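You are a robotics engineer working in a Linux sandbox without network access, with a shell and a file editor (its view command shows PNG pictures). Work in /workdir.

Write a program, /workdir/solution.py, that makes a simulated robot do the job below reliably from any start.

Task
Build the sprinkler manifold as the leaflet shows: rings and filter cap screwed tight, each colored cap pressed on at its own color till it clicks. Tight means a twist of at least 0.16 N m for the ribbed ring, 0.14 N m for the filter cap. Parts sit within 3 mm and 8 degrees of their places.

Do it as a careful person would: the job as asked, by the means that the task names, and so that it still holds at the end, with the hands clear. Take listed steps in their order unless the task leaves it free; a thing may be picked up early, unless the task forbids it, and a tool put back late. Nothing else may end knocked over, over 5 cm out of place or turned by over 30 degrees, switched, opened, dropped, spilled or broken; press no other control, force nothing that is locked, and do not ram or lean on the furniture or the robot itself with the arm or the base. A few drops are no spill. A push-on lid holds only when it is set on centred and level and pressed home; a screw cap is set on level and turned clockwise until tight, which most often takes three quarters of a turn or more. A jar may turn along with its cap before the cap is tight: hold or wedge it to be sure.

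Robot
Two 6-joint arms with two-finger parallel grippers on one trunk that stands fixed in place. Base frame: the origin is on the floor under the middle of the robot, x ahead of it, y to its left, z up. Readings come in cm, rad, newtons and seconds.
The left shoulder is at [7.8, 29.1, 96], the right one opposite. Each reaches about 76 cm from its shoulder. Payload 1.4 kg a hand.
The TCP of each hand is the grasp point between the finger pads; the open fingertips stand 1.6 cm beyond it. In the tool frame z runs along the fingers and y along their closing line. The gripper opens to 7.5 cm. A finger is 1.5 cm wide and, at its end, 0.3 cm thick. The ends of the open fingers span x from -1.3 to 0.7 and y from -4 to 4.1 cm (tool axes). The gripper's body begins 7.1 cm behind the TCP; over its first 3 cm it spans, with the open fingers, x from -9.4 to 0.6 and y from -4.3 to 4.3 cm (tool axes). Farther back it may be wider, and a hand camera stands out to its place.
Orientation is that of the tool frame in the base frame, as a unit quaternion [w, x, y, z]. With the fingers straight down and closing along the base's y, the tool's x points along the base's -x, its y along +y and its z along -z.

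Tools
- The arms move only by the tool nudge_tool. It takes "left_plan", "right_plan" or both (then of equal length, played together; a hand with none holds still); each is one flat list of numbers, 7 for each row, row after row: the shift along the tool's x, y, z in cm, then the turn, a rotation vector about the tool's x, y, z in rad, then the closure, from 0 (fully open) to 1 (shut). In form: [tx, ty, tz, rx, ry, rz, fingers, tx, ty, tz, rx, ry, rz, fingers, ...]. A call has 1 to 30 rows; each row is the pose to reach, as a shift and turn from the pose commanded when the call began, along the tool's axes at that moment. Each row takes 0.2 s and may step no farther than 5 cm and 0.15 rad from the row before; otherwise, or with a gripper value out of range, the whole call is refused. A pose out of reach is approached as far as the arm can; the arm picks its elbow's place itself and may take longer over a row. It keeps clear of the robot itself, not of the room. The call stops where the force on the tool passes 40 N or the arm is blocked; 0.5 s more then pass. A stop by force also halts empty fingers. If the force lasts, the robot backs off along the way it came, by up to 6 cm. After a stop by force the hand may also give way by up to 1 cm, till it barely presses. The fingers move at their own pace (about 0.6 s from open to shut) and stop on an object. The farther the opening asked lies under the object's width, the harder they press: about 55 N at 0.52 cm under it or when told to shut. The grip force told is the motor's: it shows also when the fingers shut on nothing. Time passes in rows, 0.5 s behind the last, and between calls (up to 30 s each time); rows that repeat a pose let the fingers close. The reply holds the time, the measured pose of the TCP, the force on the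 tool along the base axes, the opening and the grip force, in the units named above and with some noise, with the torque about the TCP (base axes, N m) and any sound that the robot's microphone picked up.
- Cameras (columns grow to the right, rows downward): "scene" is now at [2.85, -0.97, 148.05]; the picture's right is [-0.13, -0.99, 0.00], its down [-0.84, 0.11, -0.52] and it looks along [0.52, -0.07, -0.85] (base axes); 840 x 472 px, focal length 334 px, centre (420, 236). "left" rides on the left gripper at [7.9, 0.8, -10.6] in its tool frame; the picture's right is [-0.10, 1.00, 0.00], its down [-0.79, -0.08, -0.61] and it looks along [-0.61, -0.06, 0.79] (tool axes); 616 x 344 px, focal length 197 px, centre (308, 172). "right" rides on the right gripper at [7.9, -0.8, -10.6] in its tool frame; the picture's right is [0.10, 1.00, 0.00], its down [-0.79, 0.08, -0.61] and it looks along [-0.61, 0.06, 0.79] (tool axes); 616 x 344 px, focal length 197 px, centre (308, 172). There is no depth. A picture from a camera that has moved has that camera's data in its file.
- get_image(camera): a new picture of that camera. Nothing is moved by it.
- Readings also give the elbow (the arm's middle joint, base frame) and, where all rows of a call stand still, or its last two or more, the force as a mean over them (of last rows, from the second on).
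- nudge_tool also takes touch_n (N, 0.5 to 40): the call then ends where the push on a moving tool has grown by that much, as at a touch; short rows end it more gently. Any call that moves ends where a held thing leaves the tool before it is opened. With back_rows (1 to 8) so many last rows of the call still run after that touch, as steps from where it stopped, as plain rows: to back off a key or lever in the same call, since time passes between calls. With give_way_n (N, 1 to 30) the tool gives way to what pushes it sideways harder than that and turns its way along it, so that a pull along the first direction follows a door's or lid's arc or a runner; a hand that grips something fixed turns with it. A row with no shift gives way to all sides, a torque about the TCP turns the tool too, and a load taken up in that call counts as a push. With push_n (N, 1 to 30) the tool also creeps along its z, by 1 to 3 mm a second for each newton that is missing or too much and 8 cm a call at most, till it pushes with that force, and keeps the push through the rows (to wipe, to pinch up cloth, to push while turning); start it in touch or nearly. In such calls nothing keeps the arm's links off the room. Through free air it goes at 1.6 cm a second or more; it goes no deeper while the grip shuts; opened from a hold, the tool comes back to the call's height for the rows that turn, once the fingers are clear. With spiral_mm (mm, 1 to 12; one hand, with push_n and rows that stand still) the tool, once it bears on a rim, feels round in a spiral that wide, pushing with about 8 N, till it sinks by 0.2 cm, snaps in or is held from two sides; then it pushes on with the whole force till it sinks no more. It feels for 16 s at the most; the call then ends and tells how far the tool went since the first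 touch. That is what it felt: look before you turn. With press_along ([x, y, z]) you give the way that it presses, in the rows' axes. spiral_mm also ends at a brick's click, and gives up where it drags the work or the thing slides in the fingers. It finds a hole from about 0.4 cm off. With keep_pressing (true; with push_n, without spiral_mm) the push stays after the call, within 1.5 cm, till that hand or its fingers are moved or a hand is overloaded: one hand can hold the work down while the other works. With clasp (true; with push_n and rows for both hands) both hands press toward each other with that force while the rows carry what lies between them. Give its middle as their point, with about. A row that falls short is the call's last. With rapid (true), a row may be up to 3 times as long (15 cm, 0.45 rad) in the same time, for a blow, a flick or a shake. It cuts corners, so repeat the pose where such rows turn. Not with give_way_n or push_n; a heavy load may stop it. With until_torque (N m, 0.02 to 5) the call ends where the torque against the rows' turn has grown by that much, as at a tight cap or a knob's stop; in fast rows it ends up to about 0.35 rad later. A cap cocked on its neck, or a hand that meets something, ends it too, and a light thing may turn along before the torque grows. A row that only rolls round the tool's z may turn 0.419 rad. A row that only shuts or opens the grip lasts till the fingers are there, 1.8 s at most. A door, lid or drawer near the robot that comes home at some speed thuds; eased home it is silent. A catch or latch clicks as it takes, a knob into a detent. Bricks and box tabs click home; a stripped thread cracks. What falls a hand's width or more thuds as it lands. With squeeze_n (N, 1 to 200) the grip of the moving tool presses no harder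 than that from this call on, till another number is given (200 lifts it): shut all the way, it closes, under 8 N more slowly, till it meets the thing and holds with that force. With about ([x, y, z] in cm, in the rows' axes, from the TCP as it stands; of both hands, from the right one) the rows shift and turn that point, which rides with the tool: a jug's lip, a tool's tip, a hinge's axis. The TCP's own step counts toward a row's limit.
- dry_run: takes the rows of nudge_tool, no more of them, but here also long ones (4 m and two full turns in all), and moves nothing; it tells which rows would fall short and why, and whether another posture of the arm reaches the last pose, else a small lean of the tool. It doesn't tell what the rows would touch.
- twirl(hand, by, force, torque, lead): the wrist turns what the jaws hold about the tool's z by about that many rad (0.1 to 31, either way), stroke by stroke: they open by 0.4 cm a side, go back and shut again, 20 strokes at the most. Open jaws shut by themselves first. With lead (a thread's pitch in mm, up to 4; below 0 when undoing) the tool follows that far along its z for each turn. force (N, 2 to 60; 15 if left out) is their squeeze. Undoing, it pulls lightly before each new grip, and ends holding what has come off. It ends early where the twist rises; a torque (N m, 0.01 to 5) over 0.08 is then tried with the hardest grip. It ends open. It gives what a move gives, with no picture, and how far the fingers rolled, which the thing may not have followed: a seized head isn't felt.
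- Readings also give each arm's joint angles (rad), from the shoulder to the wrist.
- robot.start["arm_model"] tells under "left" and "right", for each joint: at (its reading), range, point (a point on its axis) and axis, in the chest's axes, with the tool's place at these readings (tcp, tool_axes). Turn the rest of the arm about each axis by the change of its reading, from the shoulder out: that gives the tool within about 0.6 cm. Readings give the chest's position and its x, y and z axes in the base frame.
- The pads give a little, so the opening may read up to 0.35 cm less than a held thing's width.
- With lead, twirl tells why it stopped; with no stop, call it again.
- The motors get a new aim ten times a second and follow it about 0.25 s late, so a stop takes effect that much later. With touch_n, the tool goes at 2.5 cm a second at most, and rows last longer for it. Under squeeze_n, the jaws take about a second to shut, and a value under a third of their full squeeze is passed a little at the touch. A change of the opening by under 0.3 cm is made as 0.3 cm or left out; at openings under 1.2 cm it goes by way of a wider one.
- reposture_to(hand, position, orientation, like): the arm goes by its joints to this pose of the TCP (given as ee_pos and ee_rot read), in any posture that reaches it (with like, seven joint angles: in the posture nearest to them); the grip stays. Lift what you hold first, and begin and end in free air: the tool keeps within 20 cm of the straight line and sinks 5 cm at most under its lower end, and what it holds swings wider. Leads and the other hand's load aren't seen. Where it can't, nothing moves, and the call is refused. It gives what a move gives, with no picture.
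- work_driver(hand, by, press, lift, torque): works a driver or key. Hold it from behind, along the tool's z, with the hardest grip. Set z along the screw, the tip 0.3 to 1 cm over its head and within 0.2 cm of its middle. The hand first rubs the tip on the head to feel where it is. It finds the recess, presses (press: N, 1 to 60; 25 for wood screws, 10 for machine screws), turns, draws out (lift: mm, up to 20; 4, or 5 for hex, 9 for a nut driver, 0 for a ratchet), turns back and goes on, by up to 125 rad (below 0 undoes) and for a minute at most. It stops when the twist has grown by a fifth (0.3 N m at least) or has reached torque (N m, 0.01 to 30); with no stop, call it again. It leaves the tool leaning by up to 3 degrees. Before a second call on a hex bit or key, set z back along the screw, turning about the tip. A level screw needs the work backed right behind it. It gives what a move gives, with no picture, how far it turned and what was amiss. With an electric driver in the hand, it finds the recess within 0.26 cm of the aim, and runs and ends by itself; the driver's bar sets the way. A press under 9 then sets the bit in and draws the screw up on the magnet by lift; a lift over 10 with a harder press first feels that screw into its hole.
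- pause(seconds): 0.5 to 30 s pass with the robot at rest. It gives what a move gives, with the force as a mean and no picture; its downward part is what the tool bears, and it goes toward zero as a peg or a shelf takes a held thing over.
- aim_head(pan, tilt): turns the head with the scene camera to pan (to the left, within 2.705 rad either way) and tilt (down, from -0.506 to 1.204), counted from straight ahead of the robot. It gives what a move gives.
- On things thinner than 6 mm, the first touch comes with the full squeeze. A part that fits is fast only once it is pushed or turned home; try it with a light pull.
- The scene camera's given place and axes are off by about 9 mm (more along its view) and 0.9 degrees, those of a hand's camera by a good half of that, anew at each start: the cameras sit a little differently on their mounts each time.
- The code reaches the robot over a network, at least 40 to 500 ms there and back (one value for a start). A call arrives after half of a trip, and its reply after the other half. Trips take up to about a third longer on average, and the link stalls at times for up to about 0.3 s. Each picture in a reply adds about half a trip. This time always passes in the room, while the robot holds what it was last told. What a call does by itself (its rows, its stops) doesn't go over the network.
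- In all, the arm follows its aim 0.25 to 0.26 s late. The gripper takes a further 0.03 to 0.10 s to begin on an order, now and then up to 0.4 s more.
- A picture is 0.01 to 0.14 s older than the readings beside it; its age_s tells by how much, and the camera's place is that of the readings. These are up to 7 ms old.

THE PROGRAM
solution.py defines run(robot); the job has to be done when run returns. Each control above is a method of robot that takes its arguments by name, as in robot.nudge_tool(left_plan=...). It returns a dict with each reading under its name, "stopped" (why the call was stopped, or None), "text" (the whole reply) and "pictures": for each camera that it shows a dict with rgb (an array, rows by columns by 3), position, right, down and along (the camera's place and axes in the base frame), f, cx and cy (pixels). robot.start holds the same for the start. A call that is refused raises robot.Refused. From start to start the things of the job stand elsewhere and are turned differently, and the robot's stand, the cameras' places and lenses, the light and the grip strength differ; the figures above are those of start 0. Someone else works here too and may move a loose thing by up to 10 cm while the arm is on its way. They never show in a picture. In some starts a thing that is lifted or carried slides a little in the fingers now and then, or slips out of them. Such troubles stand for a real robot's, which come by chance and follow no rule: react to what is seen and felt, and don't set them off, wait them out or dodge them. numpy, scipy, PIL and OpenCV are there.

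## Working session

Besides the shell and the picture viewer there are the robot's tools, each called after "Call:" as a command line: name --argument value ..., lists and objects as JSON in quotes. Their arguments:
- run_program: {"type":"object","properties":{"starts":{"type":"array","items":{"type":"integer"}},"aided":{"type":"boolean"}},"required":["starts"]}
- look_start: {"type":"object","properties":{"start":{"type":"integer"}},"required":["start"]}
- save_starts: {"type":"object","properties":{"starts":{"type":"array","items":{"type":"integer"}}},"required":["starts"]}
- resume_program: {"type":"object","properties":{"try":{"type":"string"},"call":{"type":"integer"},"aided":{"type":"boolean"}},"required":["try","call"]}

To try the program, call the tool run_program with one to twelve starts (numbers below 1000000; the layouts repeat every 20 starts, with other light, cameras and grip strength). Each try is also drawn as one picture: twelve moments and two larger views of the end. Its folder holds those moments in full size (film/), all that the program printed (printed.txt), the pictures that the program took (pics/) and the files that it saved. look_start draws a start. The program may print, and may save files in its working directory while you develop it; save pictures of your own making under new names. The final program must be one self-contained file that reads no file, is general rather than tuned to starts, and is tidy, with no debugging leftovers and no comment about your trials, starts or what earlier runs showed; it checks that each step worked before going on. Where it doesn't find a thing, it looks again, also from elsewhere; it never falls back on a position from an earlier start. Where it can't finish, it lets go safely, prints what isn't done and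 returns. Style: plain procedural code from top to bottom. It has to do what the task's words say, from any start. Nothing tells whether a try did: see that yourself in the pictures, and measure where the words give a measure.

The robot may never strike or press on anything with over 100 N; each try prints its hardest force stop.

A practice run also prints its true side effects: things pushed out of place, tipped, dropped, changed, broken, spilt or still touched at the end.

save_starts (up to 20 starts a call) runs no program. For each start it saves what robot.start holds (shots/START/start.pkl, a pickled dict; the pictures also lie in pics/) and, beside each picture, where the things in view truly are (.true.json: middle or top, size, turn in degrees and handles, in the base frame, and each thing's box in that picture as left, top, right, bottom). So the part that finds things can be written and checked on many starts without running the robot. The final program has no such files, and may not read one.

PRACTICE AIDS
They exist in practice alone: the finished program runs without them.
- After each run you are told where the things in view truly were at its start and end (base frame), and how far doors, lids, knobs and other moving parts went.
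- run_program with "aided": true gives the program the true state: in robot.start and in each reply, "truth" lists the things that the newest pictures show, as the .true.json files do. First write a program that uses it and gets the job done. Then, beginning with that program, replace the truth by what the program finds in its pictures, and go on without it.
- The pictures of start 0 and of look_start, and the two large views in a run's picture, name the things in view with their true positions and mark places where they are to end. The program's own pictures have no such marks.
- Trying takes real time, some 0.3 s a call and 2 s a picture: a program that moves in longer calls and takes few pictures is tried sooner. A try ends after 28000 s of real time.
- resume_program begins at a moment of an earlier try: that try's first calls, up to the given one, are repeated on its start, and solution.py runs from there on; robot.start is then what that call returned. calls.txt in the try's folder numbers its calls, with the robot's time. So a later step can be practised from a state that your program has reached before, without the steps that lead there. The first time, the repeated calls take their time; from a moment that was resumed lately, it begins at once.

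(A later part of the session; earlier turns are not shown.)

```bash
cd /workdir; ls; wc -l src/*; cat src/10_model.py src/20_vision.py
```

```text
build.py
dev
exp
mm.py
pics
runs
shots
solution.py
src
src_old1
src_old2
start0
  145 src/10_model.py
  210 src/20_vision.py
  128 src/25_parts.py
  230 src/30_arm.py
   98 src/40_space.py
  363 src/50_handle.py
  254 src/60_main.py
 1428 total
"""Builds the sprinkler manifold in the order of its leaflet.

All places are in the board's frame (cm): the origin is on the table under the middle of the
plate, x points from the labels to the white pipe, y towards the filter, z up.
"""
from itertools import permutations
from types import SimpleNamespace

import cv2
import numpy as np
from scipy.optimize import least_squares
from scipy.spatial.transform import Rotation

cv2.setNumThreads(1)

# ---------------------------------------------------------------- what the things look like

WOOD, OLIVE, GREEN, BLACK = (215, 170, 105), (90, 95, 45), (32, 70, 35), (32, 26, 20)
WHITE, BRASS, GREY, TAN = (235, 220, 198), (190, 120, 30), (112, 105, 94), (200, 146, 86)
STEEL, SHINE, WIRE, MESH, RUST = (150, 135, 110), (225, 220, 210), (190, 162, 138), (135, 113, 108), (120, 80, 25)
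ZONE_COLOURS = {"red": (170, 35, 25), "blue": (50, 75, 125), "yellow": (210, 162, 35)}

# A loose part is a stack of tubes: foot, top, outer radius, inner radius, colour.
SHAPES = {
    "screen": [(0, 0.38, 1.22, 0.94, ZONE_COLOURS["blue"]), (0.38, 5.1, 1.2, 0.94, MESH),
               (5.1, 5.48, 1.21, 0.94, ZONE_COLOURS["blue"])],
    "diaphragm": [(0.11, 0.4, 1.72, 0, BLACK), (0.4, 0.42, 1.33, 1.0, WHITE), (0.4, 1.52, 0.59, 0, WHITE)],
    "spring": [(0, 1.6, 0.85, 0.66, WIRE)],
    "bonnet": [(0.05, 0.52, 1.75, 0, BLACK), (0.52, 0.8, 2.22, 0, GREEN), (0.8, 2.05, 1.55, 0, GREEN),
               (2.05, 2.41, 1.33, 0, GREEN), (2.41, 2.6, 0.34, 0, RUST)],
    "filter cap": [(0, 2.65, 2.22, 0, GREY), (2.65, 2.94, 1.96, 0, GREY)],
    "ring": [(0, 1.04, 2.76, 2.37, BLACK), (1.04, 1.25, 2.76, 1.7, BLACK), (1.25, 1.41, 2.66, 1.7, BLACK)],
    "coil": [(0.02, 0.82, 1.34, 0.57, BLACK), (0.82, 2.04, 1.34, 0.57, TAN), (2.04, 2.81, 1.34, 0.57, BLACK),
             (2.81, 2.94, 1.24, 0.57, BLACK)],
    **{name + " cap": [(0, 1.22, 0.96, 0, rgb), (1.22, 1.36, 0.83, 0, rgb)] for name, rgb in ZONE_COLOURS.items()},
}
COUNTS = {kind: 3 if kind in ("diaphragm", "spring", "bonnet", "ring", "coil") else 1 for kind in SHAPES}

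VALVE_Y = (4.31, -4.39, -13.09)
CUP_X, STEM_X, FILTER_Y = 1.6, -4.4, 13.31
PLATE_TOP, CUP_FLOOR, CUP_TOP, STEM_FOOT, STEM_TOP = 1.2, 5.2, 6.1, 4.8, 8.7
THREAD_LEAD = 0.3
X_AXIS, Y_AXIS, UP = np.eye(3)


def tube(base, axis, length, radius, hole, rgb):
    return [*base, *axis, length, radius, hole, *rgb]


def post(x, y, foot, top, radius, hole, rgb):
    return tube((x, y, foot), UP, top - foot, radius, hole, rgb)


def part_tubes(kind, foot, axis=UP):
    return np.array([tube(foot + a * axis, axis, b - a, *rest) for a, b, *rest in SHAPES[kind]])


def bare_board():
    """The board as tubes and as boxes (low corner, high corner, colour)."""
    pipe_x, pipe_z = 7.39, 2.79
    tubes = [post(CUP_X, FILTER_Y, PLATE_TOP, 6.14, 1.78, 1.35, BLACK),
             post(CUP_X, FILTER_Y, PLATE_TOP, PLATE_TOP + 0.1, 1.35, 0, BLACK),
             tube((pipe_x, -16.65, pipe_z), Y_AXIS, FILTER_Y + 16.65, 1.24, 0, WHITE),
             tube((pipe_x, -16.66, pipe_z), Y_AXIS, 1.6, 1.51, 0, WHITE),
             tube((3.1, FILTER_Y, pipe_z), X_AXIS, pipe_x - 3.1, 1.24, 0, WHITE),
             tube((CUP_X, 14.8, pipe_z), Y_AXIS, 2.02, 1.05, 0, BLACK),
             tube((CUP_X, 16.82, pipe_z), Y_AXIS, 1.18, 1.3, 0, BRASS)]
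    boxes = [[-9.88, -18.1, 0, 9.88, 18.1, PLATE_TOP, *OLIVE]]
    for y, rgb in zip(VALVE_Y, ZONE_COLOURS.values()):
        boxes.append([-9.61, y - 3.03, PLATE_TOP, -7.74, y + 3.03, PLATE_TOP + 0.02, *rgb])
        tubes += [post(CUP_X, y, PLATE_TOP, CUP_FLOOR, 2.01, 0, GREEN),
                  post(CUP_X, y, CUP_FLOOR, CUP_TOP, 2.31, 1.89, GREEN),
                  post(CUP_X, y, CUP_FLOOR, CUP_FLOOR + 0.01, 0.68, 0, BLACK),
                  post(STEM_X, y, pipe_z, STEM_FOOT, 1.24, 0, GREEN),
                  post(STEM_X, y, STEM_FOOT, STEM_TOP - 0.08, 0.49, 0, STEEL),
                  post(STEM_X, y, STEM_TOP - 0.08, STEM_TOP, 0.43, 0, SHINE),
                  tube((-6.27, y, pipe_z), X_AXIS, 10.88, 1.37, 0, GREEN),
                  tube((-7.43, y, pipe_z), X_AXIS, 1.16, 0.95, 0, BRASS),
                  tube((pipe_x, y - 1.7, pipe_z), Y_AXIS, 3.4, 1.51, 0, WHITE),
                  tube((4.61, y, pipe_z), X_AXIS, pipe_x - 4.61, 1.51, 0, WHITE)]
    return np.array(tubes), np.array(boxes)


BOARD_TUBES, BOARD_BOXES = bare_board()
NO_BOXES = BOARD_BOXES[:0]

# A finger's sections along the tool's z: z, lowest x, highest x, thickness.
FINGER = np.array([(1.6, -0.43, 0.69, 0.24), (0.35, -1.58, 0.71, 0.45), (-1.2, -2.57, 0.74, 0.71),
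                   (-5.0, -5.2, 0.81, 2.22), (-6.3, -7.5, 0.81, 2.3)])
FULL_OPENING = 7.5


# ---------------------------------------------------------------- small geometry

inv = np.linalg.inv


def unit(v):
    return v / np.linalg.norm(v, axis=-1, keepdims=True)


def turn(vectors):
    return Rotation.from_rotvec(vectors).as_matrix()


def turn_of(matrices):
    return Rotation.from_matrix(matrices).as_rotvec()


def spin(axis, angles):
    return turn(np.multiply.outer(angles, axis))


def cross(a, b):
    return a[..., [1, 2, 0]] * b[..., [2, 0, 1]] - a[..., [2, 0, 1]] * b[..., [1, 2, 0]]


def grid(*axes):
    return np.stack(np.meshgrid(*axes, indexing="ij"), -1).reshape(-1, len(axes))


def pose_of(position, rotation=np.eye(3)):
    position = np.asarray(position, float)
    pose = np.zeros(np.broadcast_shapes(position.shape[:-1], rotation.shape[:-2]) + (4, 4))
    pose[..., :3, :3], pose[..., :3, 3], pose[..., 3, 3] = rotation, position, 1
    return pose


def motion_pose(motion):
    return pose_of(motion[..., :3], turn(motion[..., 3:]))


def motion_between(a, b):
    """The shift and turn, along the outer axes, that lead from pose a to pose b."""
    return np.concatenate([b[..., :3, 3] - a[..., :3, 3], turn_of(b[..., :3, :3] @ a[..., :3, :3].swapaxes(-1, -2))], -1)


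def moved(pose, motion):
    return pose_of(pose[..., :3, 3] + motion[..., :3], turn(motion[..., 3:]) @ pose[..., :3, :3])


def placed(pose, points):
    return points @ pose[..., :3, :3].swapaxes(-1, -2) + (pose[..., None, :3, 3] if pose.ndim > 2 else pose[:3, 3])


# ---------------------------------------------------------------- pictures and the model

def make_view(picture):
    """A picture with its camera: C is its place, the columns of R are right, down and along."""
    u, _, v = np.linalg.svd(np.array([picture["right"], picture["down"], picture["along"]]).T)
    rgb = np.asarray(picture["rgb"], np.float32)
    return SimpleNamespace(rgb=rgb, f=picture["f"], centre=np.array([picture["cx"], picture["cy"]]),
                           C=np.array(picture["position"], float), R=u @ v,
                           hidden=np.zeros(rgb.shape[:2], np.uint8))


def project(view, points):
    local = (np.asarray(points) - view.C) @ view.R
    return local[..., :2] / np.maximum(local[..., 2:], 0.5) * view.f + view.centre


def rays(view, pixels):
    return unit(np.c_[(pixels - view.centre) / view.f, np.ones(len(pixels))] @ view.R.T)


def in_sight(view, pixels, margin=4):
    height, width = view.hidden.shape
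    inside = ((pixels > margin) & (pixels < [width - margin, height - margin])).all(-1)
    at = np.where(inside[..., None], pixels, 0).astype(int)
    return inside & (view.hidden[at[..., 1], at[..., 0]] == 0)


def cast(origin, directions, tubes, boxes):
    """Distance (1000 where only the table is met) and expected colour along rays."""
    axis, length, outer, inner = tubes[:, 3:6], tubes[:, 6], tubes[:, 7], tubes[:, 8]
    w = origin - tubes[:, :3]
    wa, da = (w * axis).sum(1), directions @ axis.T
    a, b, c = 1 - da * da + 1e-12, directions @ w.T - wa * da, (w * w).sum(1) - wa * wa
    with np.errstate(invalid="ignore", divide="ignore"):
        walls = [(-b - np.sqrt(b * b - a * (c - outer ** 2))) / a, (-b + np.sqrt(b * b - a * (c - inner ** 2))) / a]
        hits = [np.where((t > 0) & (np.abs(wa + t * da - length / 2) < length / 2), t, 1e3) for t in walls]
        t = (np.where(wa > length, length, 0) - wa) / da
        radial = c + 2 * b * t + a * t * t
        hits.append(np.where((t > 0) & (radial < outer ** 2) & (radial >= inner ** 2), t, 1e3))
    hits = np.hstack(hits)
    n, first = np.arange(len(directions)), hits.argmin(1)
    t = hits[n, first]
    face, k = np.divmod(first, len(tubes))
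    upward = np.clip((w[k, 2] + t * directions[:, 2] - (wa[k] + t * da[n, k]) * axis[k, 2]) / outer[k], -1, 1)
    light = np.choose(face, [0.68 + 0.32 * upward, 0.4, 0.68 + 0.32 * np.abs(axis[k, 2])])
    rgb = np.where(t[:, None] < 1e3, tubes[k, 9:] * light[:, None], WOOD)
    for box in boxes:
        with np.errstate(divide="ignore"):
            low, high = (box[:3] - origin) / directions, (box[3:6] - origin) / directions
        near = np.minimum(low, high)
        entry = near.max(1)
        hit = (entry > 0) & (entry < np.maximum(low, high).min(1)) & (entry < t)
        t[hit] = entry[hit]
        rgb[hit] = box[6:] * np.where(near[hit].argmax(1) == 2, 1, 0.55)[:, None]
    return t, rgb


def outline(view, tubes, boxes, gap):
    """Points, about gap pixels apart, and tangents on all rims, contours and box edges."""
    scale = view.f / gap / np.linalg.norm(tubes[:, :3] + tubes[:, 3:6] * tubes[:, 6:7] / 2 - view.C, axis=1)
    sizes = tubes[:, [7, 7, 8, 8, 6, 6]] * [6.3, 6.3, 6.3, 6.3, 1, 1]
    counts = np.minimum(np.ceil(sizes * scale[:, None] - 0.2), 90).astype(int).ravel()
    which = np.repeat(np.arange(len(counts)), counts)
    share = ((np.arange(len(which)) - (np.cumsum(counts) - counts)[which] + 0.5) / counts[which])[:, None]
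    t, edge = tubes[which // 6], (which % 6)[:, None]
    axis, w = t[:, 3:6], view.C - t[:, :3]
    w = w - (w * axis).sum(1, keepdims=True) * axis
    distance = np.linalg.norm(w, axis=1, keepdims=True)
    e1, e2 = w / distance, cross(axis, w / distance)
    radius = np.where(edge // 2 == 1, t[:, 8:9], t[:, 7:8])
    angle = np.where(edge >= 4, np.arccos(np.minimum(radius / distance, 1)) * (9 - 2 * edge), 2 * np.pi * share)
    points = [t[:, :3] + axis * t[:, 6:7] * np.where(edge >= 4, share, edge % 2)
              + radius * (e1 * np.cos(angle) + e2 * np.sin(angle))]
    tangents = [np.where(edge >= 4, axis, e2 * np.cos(angle) - e1 * np.sin(angle))]
    for box in boxes:
        size = box[3:6] - box[:3]
        scale = view.f / gap / np.linalg.norm(box[:3] + size / 2 - view.C)
        for along, side, level in grid([0, 1], [0, 1], [1, 0] if size[2] > 0.2 else [1]):
            count = int(min(size[along] * scale, 50)) + 1
            shares = np.tile([side, side, float(level)], (count, 1))
            shares[:, along] = (np.arange(count) + 0.5) / count
            points.append(box[:3] + shares * size)
            tangents.append(np.tile(np.eye(3)[along], (count, 1)))
    return np.vstack(points), np.vstack(tangents)


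def normals_of(view, points, tangents):
    return unit(project(view, points + 0.01 * tangents) - project(view, points) + 1e-12)[:, ::-1] * [1, -1]


def clear_edges(view, points, tangents, tubes, boxes, shading=True):
    """Those of the points that should show as plain edges (also by mere shading?), with normal and colour step."""
    keep = in_sight(view, project(view, points)) & ((points - view.C) @ view.R[:, 2] > 2)
    points, tangents = points[keep], tangents[keep]
    keep = cast(view.C, unit(points - view.C), tubes, boxes)[0] > np.linalg.norm(points - view.C, axis=1) - 0.08
    points, normals = points[keep], normals_of(view, points[keep], tangents[keep])
    pixels = project(view, points)
    a, b, c, d = (cast(view.C, rays(view, pixels + k * normals), tubes, boxes)[1] for k in (-1.6, -0.3, 0.3, 1.6))
    size = np.linalg.norm(c - b, axis=1)
    keep = (size > 14) & (np.linalg.norm(a - b, axis=1) + np.linalg.norm(d - c, axis=1) < 0.5 * size)
    keep &= shading | (np.linalg.norm(unit(c) - unit(b), axis=1) > 0.001)
    return points[keep], normals[keep], (c - b)[keep]


def match_edges(view, points, normals, steps, reach):
    """The pixel of the best fitting edge along each normal, and its weight."""
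    pixels = project(view, points)
    if len(points) == 0:
        return pixels, np.zeros(0)
    offsets = np.arange(-reach - 1, reach + 1.01, 0.5)
    profile = 0
    for k in (-1.2, 0, 1.2):
        at = ((pixels + k * normals[:, ::-1] * [1, -1] - 0.5)[:, None] + offsets[:, None] * normals[:, None])
        profile = profile + cv2.remap(view.rgb, at.astype(np.float32), None, cv2.INTER_CUBIC,
                                      borderMode=cv2.BORDER_REPLICATE) / 3
    change = profile[:, 2:] - profile[:, :-2]
    slope = (change * unit(steps)[:, None]).sum(2)
    slope *= np.clip(slope / (np.linalg.norm(change, axis=2) + 1e-6), 0, 1) ** 2
    share = slope[:, 1:-1] / np.linalg.norm(steps, axis=1)[:, None]
    peak = (slope[:, 1:-1] >= slope[:, 2:]) & (slope[:, 1:-1] > slope[:, :-2])
    score = peak * np.minimum(share, 0.6 + 0.1 * share) * np.exp(-0.5 * (offsets[2:-2] / reach) ** 2)
    n, k = np.arange(len(points)), score.argmax(1) + 1
    a, b, c = slope[n, k - 1], slope[n, k], slope[n, k + 1]
    offset = offsets[k + 1] + 0.25 * np.clip((a - c) / np.minimum(a - 2 * b + c, -1e-6), -1, 1)
    weight = np.where((score.max(1) > 0.08) & (b > 3), np.clip(b / 20, 0.2, 1), 0)
    return pixels + offset[:, None] * normals, weight


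def fit_motion(view, find_edges, pivot, prior, reaches):
    """Shifts and turns (about pivot) a model until its edges lie on those of the picture.

    find_edges(move) gives the edges of the model as moved; prior is the information matrix of
    shift and turn. Returns the motion, its information, and how many edges and what share fit.
    """
    motion, information, errors, weight = np.zeros(6), np.zeros((6, 6)), np.zeros(0), np.zeros(0)
    for reach in reaches:
        points, normals, steps = find_edges(motion)
        found, weight = match_edges(view, points, normals, steps, reach)
        levers = (points - pivot - motion[:3]) @ turn(motion[3:])
        for _ in range(5):
            arms = levers @ turn(motion[3:]).T
            points = pivot + motion[:3] + arms
            errors = ((project(view, points) - found) * normals).sum(1)
            local = (points - view.C) @ view.R
            slope = np.c_[normals, -(normals * local[:, :2]).sum(1) / local[:, 2]] * view.f / local[:, 2:] @ view.R.T
            jacobian = np.c_[slope, cross(arms, slope)]
            trust = weight / (1 + (errors / (0.3 * reach)) ** 2) ** 2 / (0.4 * reach) ** 2
            information = jacobian.T @ (jacobian * trust[:, None])
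            motion = motion - np.linalg.solve(information + prior, jacobian.T @ (trust * errors) + prior @ motion)
    count = int(((np.abs(errors) < 0.9) & (weight > 0)).sum())
    return SimpleNamespace(motion=motion, information=information, count=count, share=count / max(len(errors), 1))


def spread(shift, angle):
    """The information matrix of a motion that is known to within these sizes."""
    return np.diag(np.r_[np.broadcast_to(shift, 3), np.broadcast_to(angle, 3)] ** -2.0)


def carried(view, motion, pivot):
    """The view that sees the unmoved model as this view sees the moved one."""
    back = turn(motion[3:]).T
    return SimpleNamespace(**{**vars(view), "C": pivot + back @ (view.C - pivot - motion[:3]), "R": back @ view.R})


def fit_camera(view, tubes, pivot, prior, reaches):
    """Sets the view's camera to where the board fits the picture."""
    def find_edges(motion):
        other = carried(view, motion, pivot)
        points, normals, steps = clear_edges(other, *outline(other, tubes, BOARD_BOXES, 4), tubes, BOARD_BOXES)
        return pivot + motion[:3] + (points - pivot) @ turn(motion[3:]).T, normals, steps

    fit = fit_motion(view, find_edges, pivot, prior, reaches)
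    vars(view).update(vars(carried(view, fit.motion, pivot)))
    return fit


def tones(rgb):
    """Brightness and two colour differences, in which the light's strength is a mere offset."""
    return np.log(rgb + 25.0) @ np.array([[0.3, 1.4, -1.2], [0.5, 0, 2.4], [0.2, -1.4, -1.2]], np.float32)


def coarse_fit(view, motions, blur):
    """Of these motions of the board, takes the one at which its colours best match the picture."""
    spots = grid(np.arange(-13, 13, 1.3), np.arange(-21, 21.1, 1.3), [2.0])
    spots = spots[in_sight(view, project(view, spots))]
    directions = unit(spots - view.C)
    distance, rgb = cast(view.C, directions, BOARD_TUBES, BOARD_BOXES)
    points = view.C + directions * np.minimum(distance, -view.C[2] / directions[:, 2])[:, None]
    expected, picture = tones(rgb), cv2.GaussianBlur(tones(view.rgb), (0, 0), blur)
    expected = expected - expected.mean(0)
    scores = []
    for chunk in np.array_split(motions, len(motions) // 400 + 1):
        pixels = project(view, points @ Rotation.from_rotvec(chunk[:, 3:]).as_matrix().transpose(0, 2, 1) + chunk[:, None, :3])
        seen = cv2.remap(picture, (pixels - 0.5).astype(np.float32), None, cv2.INTER_NEAREST, borderMode=cv2.BORDER_REPLICATE)
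        seen = (seen - seen.mean(1, keepdims=True)) * in_sight(view, pixels, 0)[..., None]
        scores.append((seen * expected).sum((1, 2)) / np.sqrt((seen ** 2).sum((1, 2)) * (expected ** 2).sum() + 1e-6))
    best = np.concatenate(scores).argmax()
    vars(view).update(vars(carried(view, motions[best], np.zeros(3))))


def find_board(view):
    """Looks for the board all over the table; leaves the head's view in the board's frame."""
    view.C = view.C - [55, -10, 74]
    for size, angle, blur in ((2.0, 0.12, 3.0), (0.5, 0.03, 1.2)):
        counts = (10, 17, 5) if size > 1 else (4, 4, 4)
        x, y, yaw = grid(*(np.arange(-n, n + 1) for n in counts)).T
        coarse_fit(view, np.c_[x * size, y * size, 0 * x, 0 * x, 0 * x, yaw * angle], blur)
    return fit_camera(view, BOARD_TUBES, np.zeros(3), spread(2.0, (0.015, 0.015, 0.05)), (4, 3, 2, 2))
```

```bash
cd /workdir; cat src/25_parts.py src/30_arm.py
```

```text
# ---------------------------------------------------------------- finding the loose parts

TABLE_X, TABLE_Y, CELL = np.arange(-38, 42, 0.25), np.arange(-70, 80, 0.25), 0.25
RADIUS = {kind: max(t[2] for t in shape) for kind, shape in SHAPES.items()}
HEIGHT = {kind: shape[-1][1] for kind, shape in SHAPES.items()}


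def sample(image, pixels):
    return cv2.remap(image, (pixels - 0.5).astype(np.float32), None, cv2.INTER_LINEAR, borderMode=cv2.BORDER_REPLICATE)


def mask_hulls(view, clouds, width):
    hidden = np.zeros_like(view.hidden)
    for corners in clouds:
        corners = np.linspace(corners, corners[::-1], 12).reshape(-1, 3)
        corners = corners[(corners - view.C) @ view.R[:, 2] > 1]
        if len(corners):
            cv2.fillConvexPoly(hidden, cv2.convexHull(project(view, corners).astype(np.int32)), 1)
    return SimpleNamespace(**{**vars(view), "hidden": view.hidden | cv2.dilate(hidden, np.ones((width, width)))})


def mask_tubes(view, tubes, width=3):
    return mask_hulls(view, [np.vstack([rim(t[:3], t[3:6], t[7]), rim(t[:3] + t[3:6] * t[6], t[3:6], t[7])]) for t in tubes], width)


def table_mask(view, tubes):
    """The view with the plate and these tubes masked out as well."""
    return mask_tubes(mask_hulls(view, [grid(*BOARD_BOXES[0, :6].reshape(2, 3).T)], 3), tubes, 5)


def rim(centre, axis, radius, count=12):
    e1 = unit(cross(axis, np.array([0.6, 0.7, 0.1])))
    angles = np.arange(count)[:, None] * 2 * np.pi / count
    return centre + radius * (e1 * np.cos(angles) + cross(axis, e1) * np.sin(angles))


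def wood_like(rgb, wood):
    light, warmth, green = np.moveaxis(tones(rgb) - tones(wood), -1, 0)
    return (light > -0.7) & (np.abs(warmth + np.clip(light, -0.25, 0.1)) < 0.3) & (np.abs(green) < 0.22)


def contrast(rgb, blur):
    """How a picture, scaled to the usual colour of the wood, differs from the wood."""
    blurred = cv2.GaussianBlur(rgb.astype(np.float32), (0, 0), blur)
    return (tones(blurred + 30) - tones(np.float32(WOOD) + 30)) * np.float32([0.7, 1, 1])


def survey_table(view):
    """The table from above: the places that differ from the wood around, its colour, and the bare cells."""
    cells = grid(TABLE_X, TABLE_Y, [0.7]).reshape(len(TABLE_X), -1, 3)
    pixels = project(view, cells)
    seen = in_sight(view, pixels) & ((cells - view.C) @ view.R[:, 2] > 3)
    seen &= np.linalg.norm(cells - view.C, axis=-1) < 3.8 * view.C[2]
    top = sample(view.rgb, pixels)
    warm = seen & (top[..., 0] > top[..., 1]) & (top[..., 1] > 1.18 * top[..., 2]) & (top[..., 1] > 90)
    wood = np.median(top[warm], axis=0) if warm.any() else np.float32(WOOD)
    bare = seen & wood_like(top, wood)
    around = cv2.GaussianBlur(np.dstack([top, seen + top[..., 0] * 0]) * bare[..., None], (0, 0), 12)
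    on_table = seen & (around[..., 3] > 0.45 * cv2.GaussianBlur(np.float32(seen), (0, 0), 12))
    scaled = np.where(seen[..., None], top * WOOD * around[..., 3:] / (around[..., :3] + 0.01), WOOD)
    odd = cv2.GaussianBlur(np.linalg.norm(contrast(scaled, 1.5), axis=-1) * seen, (0, 0), 2)
    peaks = (odd == cv2.dilate(odd, np.ones((11, 11)))) & (odd > 0.1) & on_table
    return cells[peaks] * [1, 1, 0], wood, bare


def match_kinds(view, spot, wood, kinds):
    """For each kind: where near the spot it fits the picture best, what that explains, and how well."""
    sight = unit(spot + 1.2 * UP - view.C)
    across = unit(cross(sight, UP))
    steps = np.arange(-32, 33) * 0.22
    window = spot + 1.2 * UP + steps[:, None, None] * cross(across, sight) + steps[:, None] * across
    pixels = project(view, window)
    shown, rgb = in_sight(view, pixels, 1), sample(view.rgb, pixels)
    woody = shown & wood_like(rgb, wood)
    woody[:10] = woody[-10:] = woody[:, :10] = woody[:, -10:] = False
    if woody.sum() < 250:
        return []
    wood = np.median(rgb[woody], axis=0)
    woody = shown & wood_like(rgb, wood)
    seen = contrast(np.where(shown[..., None], rgb, wood) * WOOD / wood, 1.0) * shown[..., None]
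    blur = np.hypot(1.0, 0.6 / np.linalg.norm(pixels[32, 33] - pixels[32, 32]))
    directions, found = unit(window[12:-12, 12:-12].reshape(-1, 3) - view.C), []
    for kind in kinds:
        distance, expected = cast(view.C, directions, part_tubes(kind, spot), NO_BOXES)
        expected = contrast(expected.reshape(41, 41, 3), blur)
        energy = (expected ** 2).sum(-1)
        in_view = cv2.matchTemplate(np.float32(shown), energy, cv2.TM_CCORR) + 1e-3
        agreement = cv2.matchTemplate(seen, expected, cv2.TM_CCORR)
        strength = np.clip(agreement / in_view, 0.7, 1.4)
        near, wider = (cv2.dilate(np.uint8(distance < 1e3).reshape(41, 41), np.ones((k, k))) > 0 for k in (5, 9))
        covers_spot = near[32:7:-1, 32:7:-1]
        gain = np.where(covers_spot & (in_view > 0.45 * energy.sum()), 2 * strength * agreement - strength ** 2 * in_view, -1)
        i, j = np.unravel_index(gain.argmax(), gain.shape)
        there = np.s_[i:i + 41, j:j + 41]
        ray = window[i + 20, j + 20] - view.C
        found.append(SimpleNamespace(
            kind=kind, at=(view.C + ray * (1.2 - view.C[2]) / ray[2]) * [1, 1, 0], gain=gain[i, j],
            share=gain[i, j] / ((seen[there][near] ** 2).sum() + 0.5), strength=agreement[i, j] / in_view[i, j],
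            alone=woody[there][wider & ~near].sum() / (shown[there][wider & ~near].sum() + 1), whole=in_view[i, j] / energy.sum()))
    return found


def detect(view, tubes, near=np.zeros(3), within=1e3):
    """The loose parts that this view shows on the table; the plainest are masked out first."""
    view, found = table_mask(view, tubes), []
    for least in (0.75, 0.45):
        spots, wood, _ = survey_table(view)
        matches = [match for spot in spots if np.linalg.norm(spot - near) < within
                   for match in match_kinds(view, spot, wood, SHAPES)
                   if match.share > least and match.alone > 0.5 and 0.5 < match.strength < 2]
        for match in sorted(matches, key=lambda m: -m.gain * m.share):
            apart = all(np.linalg.norm(match.at - other.at) > RADIUS[match.kind] + RADIUS[other.kind] - 0.4 for other in found)
            if apart and in_sight(view, project(view, match.at + UP * HEIGHT[match.kind] * 0.8), 0):
                found.append(match)
                view = mask_tubes(view, part_tubes(match.kind, match.at))
    return sorted(found, key=lambda m: -m.share * m.whole)


def locate(view, tubes, kind, near):
    """Where a part of this kind, last seen near this place, stands in the view; None if it is not there."""
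    view = table_mask(view, tubes)
    spots, wood, _ = survey_table(view)
    spots = [near] + [spot for spot in spots if np.linalg.norm(spot - near) < 3.5]
    matches = [match for spot in spots for match in match_kinds(view, spot, wood, [kind])
               if match.share > 0.3 and 0.4 < match.strength < 3]
    return max(matches, key=lambda match: match.share).at if matches else None


# ---------------------------------------------------------------- the arms

SIDES = {"left": 1, "right": -1}
ARM_LINKS = np.array([(0, 26.4), (-6, 24.5), (0, 7.4)])
WRIST_TO_TCP = np.array([4.4, 0, 16.62])
FINGERS_DOWN = np.diag([-1.0, 1, -1])
JOINT_LOW = np.array([-2.0, -1.4, 0.42, -1.45, -1.4, -1.95])
JOINT_HIGH = np.array([2.0, 1.95, 2.9, 1.45, 1.4, 1.95])
# How far the true arm may differ from its readings: its base, its joints, its hand.
ERROR_SIZES = np.r_[1.5, 1.5, 1.5, 0.012, 0.012, 0.03, [0.05] * 6, [0.25] * 3, [0.01] * 3]


def forward(q):
    """The tool's pose in the arm's own frame."""
    pitch = np.cumsum(q[..., 1:4], -1)
    out = 2 + np.cos(pitch) @ ARM_LINKS[:, 0] + np.sin(pitch) @ ARM_LINKS[:, 1]
    up = np.cos(pitch) @ ARM_LINKS[:, 1] - np.sin(pitch) @ ARM_LINKS[:, 0]
    rotation = spin(UP, q[..., 0]) @ spin(Y_AXIS, pitch[..., 2]) @ spin(X_AXIS, q[..., 4]) @ spin(UP, q[..., 5])
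    return pose_of(np.stack([out * np.cos(q[..., 0]), out * np.sin(q[..., 0]), up], -1) + rotation @ WRIST_TO_TCP, rotation)


def inverse(pose):
    """The joint angles for a pose; out of reach, those of the stretched arm."""
    wrist = pose[..., :3, 3] - pose[..., :3, :3] @ WRIST_TO_TCP
    swing = np.arctan2(wrist[..., 1], wrist[..., 0])
    m = spin(UP, -swing) @ pose[..., :3, :3]
    pitch = np.arctan2(m[..., 0, 2], m[..., 2, 2]) % (2 * np.pi)
    upper, fore, last = np.linalg.norm(ARM_LINKS, axis=1)
    out, up = np.hypot(wrist[..., 0], wrist[..., 1]) - 2 - last * np.sin(pitch), wrist[..., 2] - last * np.cos(pitch)
    bend = np.arccos(np.clip((out ** 2 + up ** 2 - upper ** 2 - fore ** 2) / (2 * upper * fore), -1, 1))
    shoulder = np.arctan2(out, up) - np.arctan2(fore * np.sin(bend), upper + fore * np.cos(bend))
    elbow = bend - np.arctan2(*ARM_LINKS[1])
    return np.stack([swing, shoulder, elbow, pitch - shoulder - elbow, -np.arcsin(np.clip(m[..., 1, 2], -1, 1)),
                     np.arctan2(m[..., 1, 0], m[..., 1, 1])], -1)


def tool_pose(arm, q, errors=None):
    """Where the tool truly is at these readings."""
    e = arm.errors if errors is None else errors
    return moved(arm.base @ motion_pose(e[:6]) @ forward(q + e[6:12]) @ motion_pose(e[12:]), arm.trim)


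def joints_for(arm, pose):
    """The readings at which the tool truly has this pose."""
    e = arm.errors
    return inverse(inv(arm.base @ motion_pose(e[:6])) @ moved(pose, -arm.trim) @ inv(motion_pose(e[12:]))) - e[6:12]


def true_joints(arm, pose):
    origin = arm.base.copy()
    origin[:3, 3] += (tool_pose(arm, arm.first_q) - arm.base @ forward(arm.first_q))[:3, 3]
    return inverse(inv(origin) @ pose)


def joint_room(arm, pose):
    """The least angle that a joint has left at this pose; below zero, the arm cannot stand so."""
    q = np.array([joints_for(arm, pose), true_joints(arm, pose)])
    return np.minimum(q - JOINT_LOW, JOINT_HIGH - q).min((0, -1))


def here(arm):
    return tool_pose(arm, arm.q)


def aimed(arm):
    return tool_pose(arm, arm.aim)


def distance_from(arm, position):
    return np.linalg.norm((position - arm.base[:3, 3])[..., :2], axis=-1)


def facing(arm, position, tilt, yaw=0.0, roll=0.0):
    """The tool at this place, its fingers tilted away from the arm's base (and by yaw to the left)."""
    away = np.asarray(position, float) - arm.base[:3, 3]
    bearing = np.arctan2(away[..., 1], away[..., 0]) + yaw
    return pose_of(position, spin(UP, bearing) @ spin(-Y_AXIS, tilt) @ FINGERS_DOWN @ spin(UP, roll))


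def read_pose(reading, name):
    rotation = Rotation.from_quat(np.roll(reading[name + "_ee_rot"], -1)).as_matrix()
    return pose_of(reading[name + "_ee_pos"], rotation)


def make_arm(name, start, room):
    origin, view = pose_of([6, 30 * SIDES[name], 96]), make_view(start["pictures"][name])
    mount = inv(read_pose(start, name)) @ pose_of(view.C, view.R)
    arm = SimpleNamespace(name=name, origin=origin, base=room @ origin, given_mount=mount, mount=mount,
                          errors=np.zeros(len(ERROR_SIZES)), trim=np.zeros(6), sightings=[], closure=0.0, held=None)
    take_reading(arm, start)
    arm.first_q = arm.aim = arm.q
    return arm


def take_reading(arm, reading):
    arm.q = inverse(inv(arm.origin) @ read_pose(reading, arm.name))
    arm.opening = reading[arm.name + "_opening"]
    arm.force = np.array(reading.get(arm.name + "_mean force", reading[arm.name + "_ft_force"]))
    arm.moment = np.array(reading[arm.name + "_moment"])


def send(job, arm, joints, hold=2, **options):
    """Plays rows of joint angles, with the arm's closure; the last is held a little."""
    rows = motion_between(np.eye(4), inv(forward(arm.aim)) @ forward(np.array(list(joints) + [joints[-1]] * hold)))
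    plan = np.c_[rows, np.full(len(rows), arm.closure)]
    reply = job.robot.nudge_tool(**{arm.name + "_plan": plan.ravel().tolist()}, **options)
    take_reading(arm, reply)
    job.sounds += reply["text"].partition("heard:")[2].split()
    fell_short = np.linalg.norm((forward(arm.q) - forward(joints[-1]))[:3, 3]) > 0.8 + np.linalg.norm(arm.force) / 15
    arm.aim = arm.q if reply["stopped"] or fell_short else joints[-1]
    job.event(reply, fell_short)
    return reply


def rows_along(arm, joints, step):
    """Of a dense path of joint angles, rows that are short enough for the robot to follow."""
    poses = tool_pose(arm, joints)
    motions = motion_between(poses[:-1], poses[1:])
    sizes = np.max([np.linalg.norm(motions[:, :3], axis=1) / step, np.linalg.norm(motions[:, 3:], axis=1) / 0.11,
                    np.abs(np.diff(joints, axis=0)).max(1) / 0.16,
                    np.abs(np.diff(true_joints(arm, poses) - joints, axis=0)).max(1) / 0.02], axis=0)
    along = np.r_[0, np.cumsum(sizes + 1e-6)]
    return np.array([np.interp(np.linspace(0, along[-1], int(along[-1]) + 2)[1:], along, q) for q in joints.T]).T


def play(job, arm, joints, step=3.5, **options):
    rows = rows_along(arm, joints, step)
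    for chunk in np.array_split(rows, len(rows) // 27 + 1):
        reply = send(job, arm, chunk, **options)
        if reply["stopped"]:
            break
    return reply


def straight(arm, a, b):
    return joints_for(arm, moved(a, np.linspace(0, motion_between(a, b), 12)))


def move(job, arm, pose, step=1.0, **options):
    return play(job, arm, straight(arm, aimed(arm), pose), step, **options)


def set_jaws(job, arm, opening, **options):
    arm.closure = float(np.clip(1 - opening / FULL_OPENING, 0, 1))
    return send(job, arm, [arm.aim], **options)


# ---------------------------------------------------------------- the hand cameras

def finger_corners(opening, side):
    z, low, high, thickness = FINGER.T
    return np.array([np.c_[x, side * (opening / 2 + 0.05 + y), z] for x in (low, high) for y in (0 * z, thickness)])


def take_picture(job, arm):
    """A new picture of the hand's camera, in the tool's frame."""
    reply = job.robot.get_image(camera=arm.name)
    job.sounds += reply["text"].partition("heard:")[2].split()
    view = make_view(reply["pictures"][arm.name])
    arm.q = inverse(inv(arm.origin) @ pose_of(view.C, view.R) @ inv(arm.given_mount))
    view.C, view.R = arm.mount[:3, 3], arm.mount[:3, :3]
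    return view


def fit_mount(arm, view):
    """Finds where the camera truly sits from the outline of the fingers."""
    points, tangents = [], []
    for side in (-1, 1):
        inner, _, flat, outer = finger_corners(arm.opening, side)
        corners = np.vstack([outer[3::-1], flat[0], inner[:3]])
        for a, b, count in zip(corners, corners[1:], (12, 8, 3, 1, 3, 4, 8)):
            points += list(a + (b - a) * (np.arange(count)[:, None] + 0.5) / count)
            tangents += [side * unit(b - a)] * count
    points, tangents, pivot = np.array(points), np.array(tangents), view.C

    def find_edges(motion):
        shifted = pivot + motion[:3] + (points - pivot) @ turn(motion[3:]).T
        return shifted, normals_of(view, shifted, tangents), np.tile([-100.0, -90, -70], (len(points), 1))

    fit = fit_motion(view, find_edges, pivot, spread(0.4, 0.006), (10, 7, 5, 3, 2, 2))
    other = carried(view, fit.motion, pivot)
    return pose_of(other.C, other.R), fit


def placed_view(arm, view):
    """The picture as placed by the arm's calibration, with the hand masked out."""
    hidden, camera = view.hidden.copy(), here(arm) @ arm.mount
    view.C, view.R = arm.mount[:3, 3], arm.mount[:3, :3]
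    for corners in (finger_corners(arm.opening, -1), finger_corners(arm.opening, 1), grid([-9.4, 0.9], [-5, 5], [-6.3, -9])):
        cv2.fillConvexPoly(hidden, cv2.convexHull(project(view, corners.reshape(-1, 3)).astype(np.int32)), 1)
    return SimpleNamespace(**{**vars(view), "C": camera[:3, 3], "R": camera[:3, :3], "hidden": cv2.dilate(hidden, np.ones((5, 5)))})


def hand_view(job, arm):
    return placed_view(arm, take_picture(job, arm))


def calibrate(arm):
    """Fits the arm's errors to all the poses at which its camera has seen the board."""
    q, cameras, weights = map(np.array, zip(*arm.sightings))
    seen, arm.trim = cameras @ inv(arm.mount), np.zeros(6)

    def misses(errors):
        return np.r_[(weights @ motion_between(seen, tool_pose(arm, q, errors))[..., None]).ravel(), errors / ERROR_SIZES]

    arm.errors = least_squares(misses, arm.errors, x_scale=ERROR_SIZES, loss="soft_l1", f_scale=2, max_nfev=6).x


def sight_board(job, arm, view, learn=True):
    """Fits the view to the board and corrects the arm's calibration by it; tells whether it fitted."""
    pivot, tubes = here(arm)[:3, 3], board_tubes(job)
    if len(arm.sightings) < 3:
        for size, count, blur in ((0.03, 3 if arm.sightings else 6, 4.0), (0.01, 3, 2.0)):
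            steps = np.arange(-count, count + 1) * size
            turns = grid(steps, steps, steps)
            coarse_fit(view, np.c_[view.C - turn(turns) @ view.C, turns], blur)
        fit = fit_camera(view, tubes, pivot, spread(2.0, 0.06), (8, 6, 4, 3, 2))
    else:
        fit = fit_camera(view, tubes, pivot, spread(0.4, 0.015), (5, 3, 2) if learn else (3, 2))
    if fit.count < 80 or fit.share < 0.45:
        return False
    if learn:
        covariance = 4 * inv(fit.information + spread(5, 0.2)) + inv(spread(0.06, 0.003))
        arm.sightings.append((arm.q, pose_of(view.C, view.R), np.linalg.cholesky(inv(covariance)).T))
        calibrate(arm)
    arm.trim = np.zeros(6)
    arm.trim = motion_between(here(arm), pose_of(view.C, view.R) @ inv(arm.mount))
    return True
```

```bash
cd /workdir; cat src/40_space.py; cat exp/full.py; cat build.py
```

```text
# ---------------------------------------------------------------- moving without touching anything

TRAVEL_HEIGHT = 12.0


def board_tubes(job):
    return np.vstack([BOARD_TUBES] + [part_tubes(part.kind, part.at) for part in job.built])


def obstacles(job, spare=None):
    """All that stands on the table, as tubes."""
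    loose = [post(*part.at[:2], 0, HEIGHT[part.kind] + 0.2, RADIUS[part.kind] + 0.3, 0, WOOD)
             for part in job.loose if part is not spare]
    return np.vstack([board_tubes(job)] + loose + job.walls)


def room_at(job, spots, spare=None):
    """How far these places on the table are from the plate and from the loose parts."""
    room = np.linalg.norm(np.maximum(np.abs(spots) - BOARD_BOXES[0, 3:6], 0), axis=-1)
    for part in job.loose:
        if part is not spare:
            room = np.minimum(room, np.linalg.norm(spots - part.at, axis=-1) - RADIUS[part.kind])
    return room


def hand_balls(arm, opening):
    """The hand as balls in the tool's frame (x, y, z, radius), with a margin that grows away from the tips."""
    z = np.array([1.6, 1.0, 0.35, -0.4, -1.2, -2.1, -3, -4, -5, -6.3])
    low, high, thickness = (np.interp(-z, -FINGER[:, 0], FINGER[:, k]) for k in (1, 2, 3))
    fingers = [np.c_[low + (high - low) * u, side * (opening / 2 + 0.05 + v * thickness), z, 0.15 - 0.07 * z]
               for u, v, side in grid([0, 0.5, 1], [0, 1], [-1, 1])]
    camera = np.c_[placed(arm.mount, grid([-0.6, 0.6], [-0.6, 0.6], [-0.9, -2.1])), np.full(8, 0.95)]
    return np.vstack(fingers + [grid([-8, -4.4, -0.8], [-3.2, 0, 3.2], [-8.4], [2.2]), camera, [-4.4, 0, -12, 4.0],
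                                grid([-4.4], [0], [-17, -21, -25], [5.5]), np.linspace([-1.6, 0, -13.8, 1.1], camera.mean(0), 8)])


def clearance(poses, balls, tubes):
    """For each pose of the tool, the least gap between its balls and the table, the plate or a tube."""
    points, radii = placed(poses, balls[:, :3]).astype(np.float32), balls[:, 3]
    plate = np.linalg.norm(np.maximum(np.abs(points) - BOARD_BOXES[0, 3:6], 0), axis=-1)
    gaps = np.minimum(points[..., 2], plate)
    low, high = points.min((0, 1)) - 6, points.max((0, 1)) + 6
    for t in tubes.astype(np.float32):
        ends = np.array([t[:3], t[:3] + t[3:6] * t[6]])
        if (ends.max(0) + t[7] > low).all() and (ends.min(0) - t[7] < high).all():
            offset = points - t[:3]
            along = offset @ t[3:6]
            across = np.sqrt(np.maximum(np.einsum("ijk,ijk->ij", offset, offset) - along ** 2, 0))
            beside = np.maximum(across - t[7], t[8] - across if t[8] else 0)
            gaps = np.minimum(gaps, np.hypot(np.maximum(beside, 0), np.maximum(np.abs(along - t[6] / 2) - t[6] / 2, 0)))
    return (gaps - radii).min(-1)


def raised(pose, height):
    return moved(pose, np.multiply.outer(height, [0, 0, 1.0, 0, 0, 0]))


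def drawn_in(arm, pose, least=0.0):
    """The pose, drawn towards the arm's base by at least this much and till it is well in reach."""
    towards = unit((arm.base - pose)[:3, 3] * [1, 1, 0])
    poses = moved(pose, np.multiply.outer(least + np.arange(0, 12, 0.5), np.r_[towards, 0, 0, 0]))
    room = joint_room(arm, poses)
    return poses[np.argmax(room >= min(0.1, room.max() - 0.02))]


def travel(job, arm, goal):
    """Takes the tool up, across above all things, and down to the goal."""
    balls, start = hand_balls(arm, FULL_OPENING), aimed(arm)
    if arm.held:
        balls = np.vstack([balls, [*arm.held.pose[:3, 3], RADIUS[arm.held.kind]]])
    ends = [raised(pose, max(TRAVEL_HEIGHT - (placed(pose, balls[:, :3])[:, 2] - balls[:, 3]).min(), 0)) for pose in (start, goal)]
    routes = []
    for pull, lift in grid([0, 6, 12], [0, 4]):
        a, b = (drawn_in(arm, raised(end, lift), pull * (distance_from(arm, end[:3, 3]) > 45)) for end in ends)
        across = np.linspace(joints_for(arm, a), joints_for(arm, b), 24)
        routes.append((clearance(tool_pose(arm, across), balls, obstacles(job)).min(), across, a, b))
        if routes[-1][0] > 1.5:
            break
    _, across, a, b = max(routes, key=lambda route: route[0])
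    up, down = drawn_in(arm, ends[0]), drawn_in(arm, ends[1])
    path = [straight(arm, start, up), straight(arm, up, a), across, straight(arm, b, down), straight(arm, down, goal)]
    reply = play(job, arm, np.vstack(path))
    arm.trim = np.zeros(6)
    return reply


def parking_pose(arm):
    position, bearing = ([10, 18, 4], 1.0) if arm.name == "left" else ([6, -24, 4], -1.3)
    return pose_of(position, spin(UP, bearing) @ FINGERS_DOWN)


def park(job, arm):
    """Takes the arm to the side, out of the other arm's way and out of the head's view."""
    goal = parking_pose(arm)
    if np.linalg.norm((forward(arm.q) - goal)[:3, 3]) > 3:
        travel(job, arm, tool_pose(arm, inverse(goal)))


import sys; sys.path.insert(0,'/workdir/dev')
from devrun import Dev
CK=None
def run(robot):
    dev=Dev(robot,globals()); job=dev.start(CK)
    try:
        if not CK:
            job.steps = leaflet_steps(zone_names(survey(job)))
            job.walls = leaflet_wall(job); dev.say([s.kind for s in job.steps[-3:]],np.round(job.walls[0][:2]),np.round(job.walls[-1][:2]))
            clear_behind(job, job.steps)
        steps=job.steps
        while steps:
            dev.check(20-len(steps))
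            if not do_step(job, steps[0]): break
            steps.pop(0)
        v=head_view(job); dev.say('end',len(steps))
        print("Not done: " + ", ".join(step.kind for step in steps) if steps else "The manifold is built.")
    finally: dev.end()
"""python3 build.py [extra.py]: joins src/*.py (and a development tail) into solution.py"""
import sys,glob
s=''.join(open(f).read() for f in sorted(glob.glob('/workdir/src/*.py')))
open('/workdir/dev/prog.py','w').write(s)
for f in sys.argv[1:]: s+='\n\n'+open(f).read()
open('/workdir/solution.py','w').write(s.rstrip()+'\n')
```

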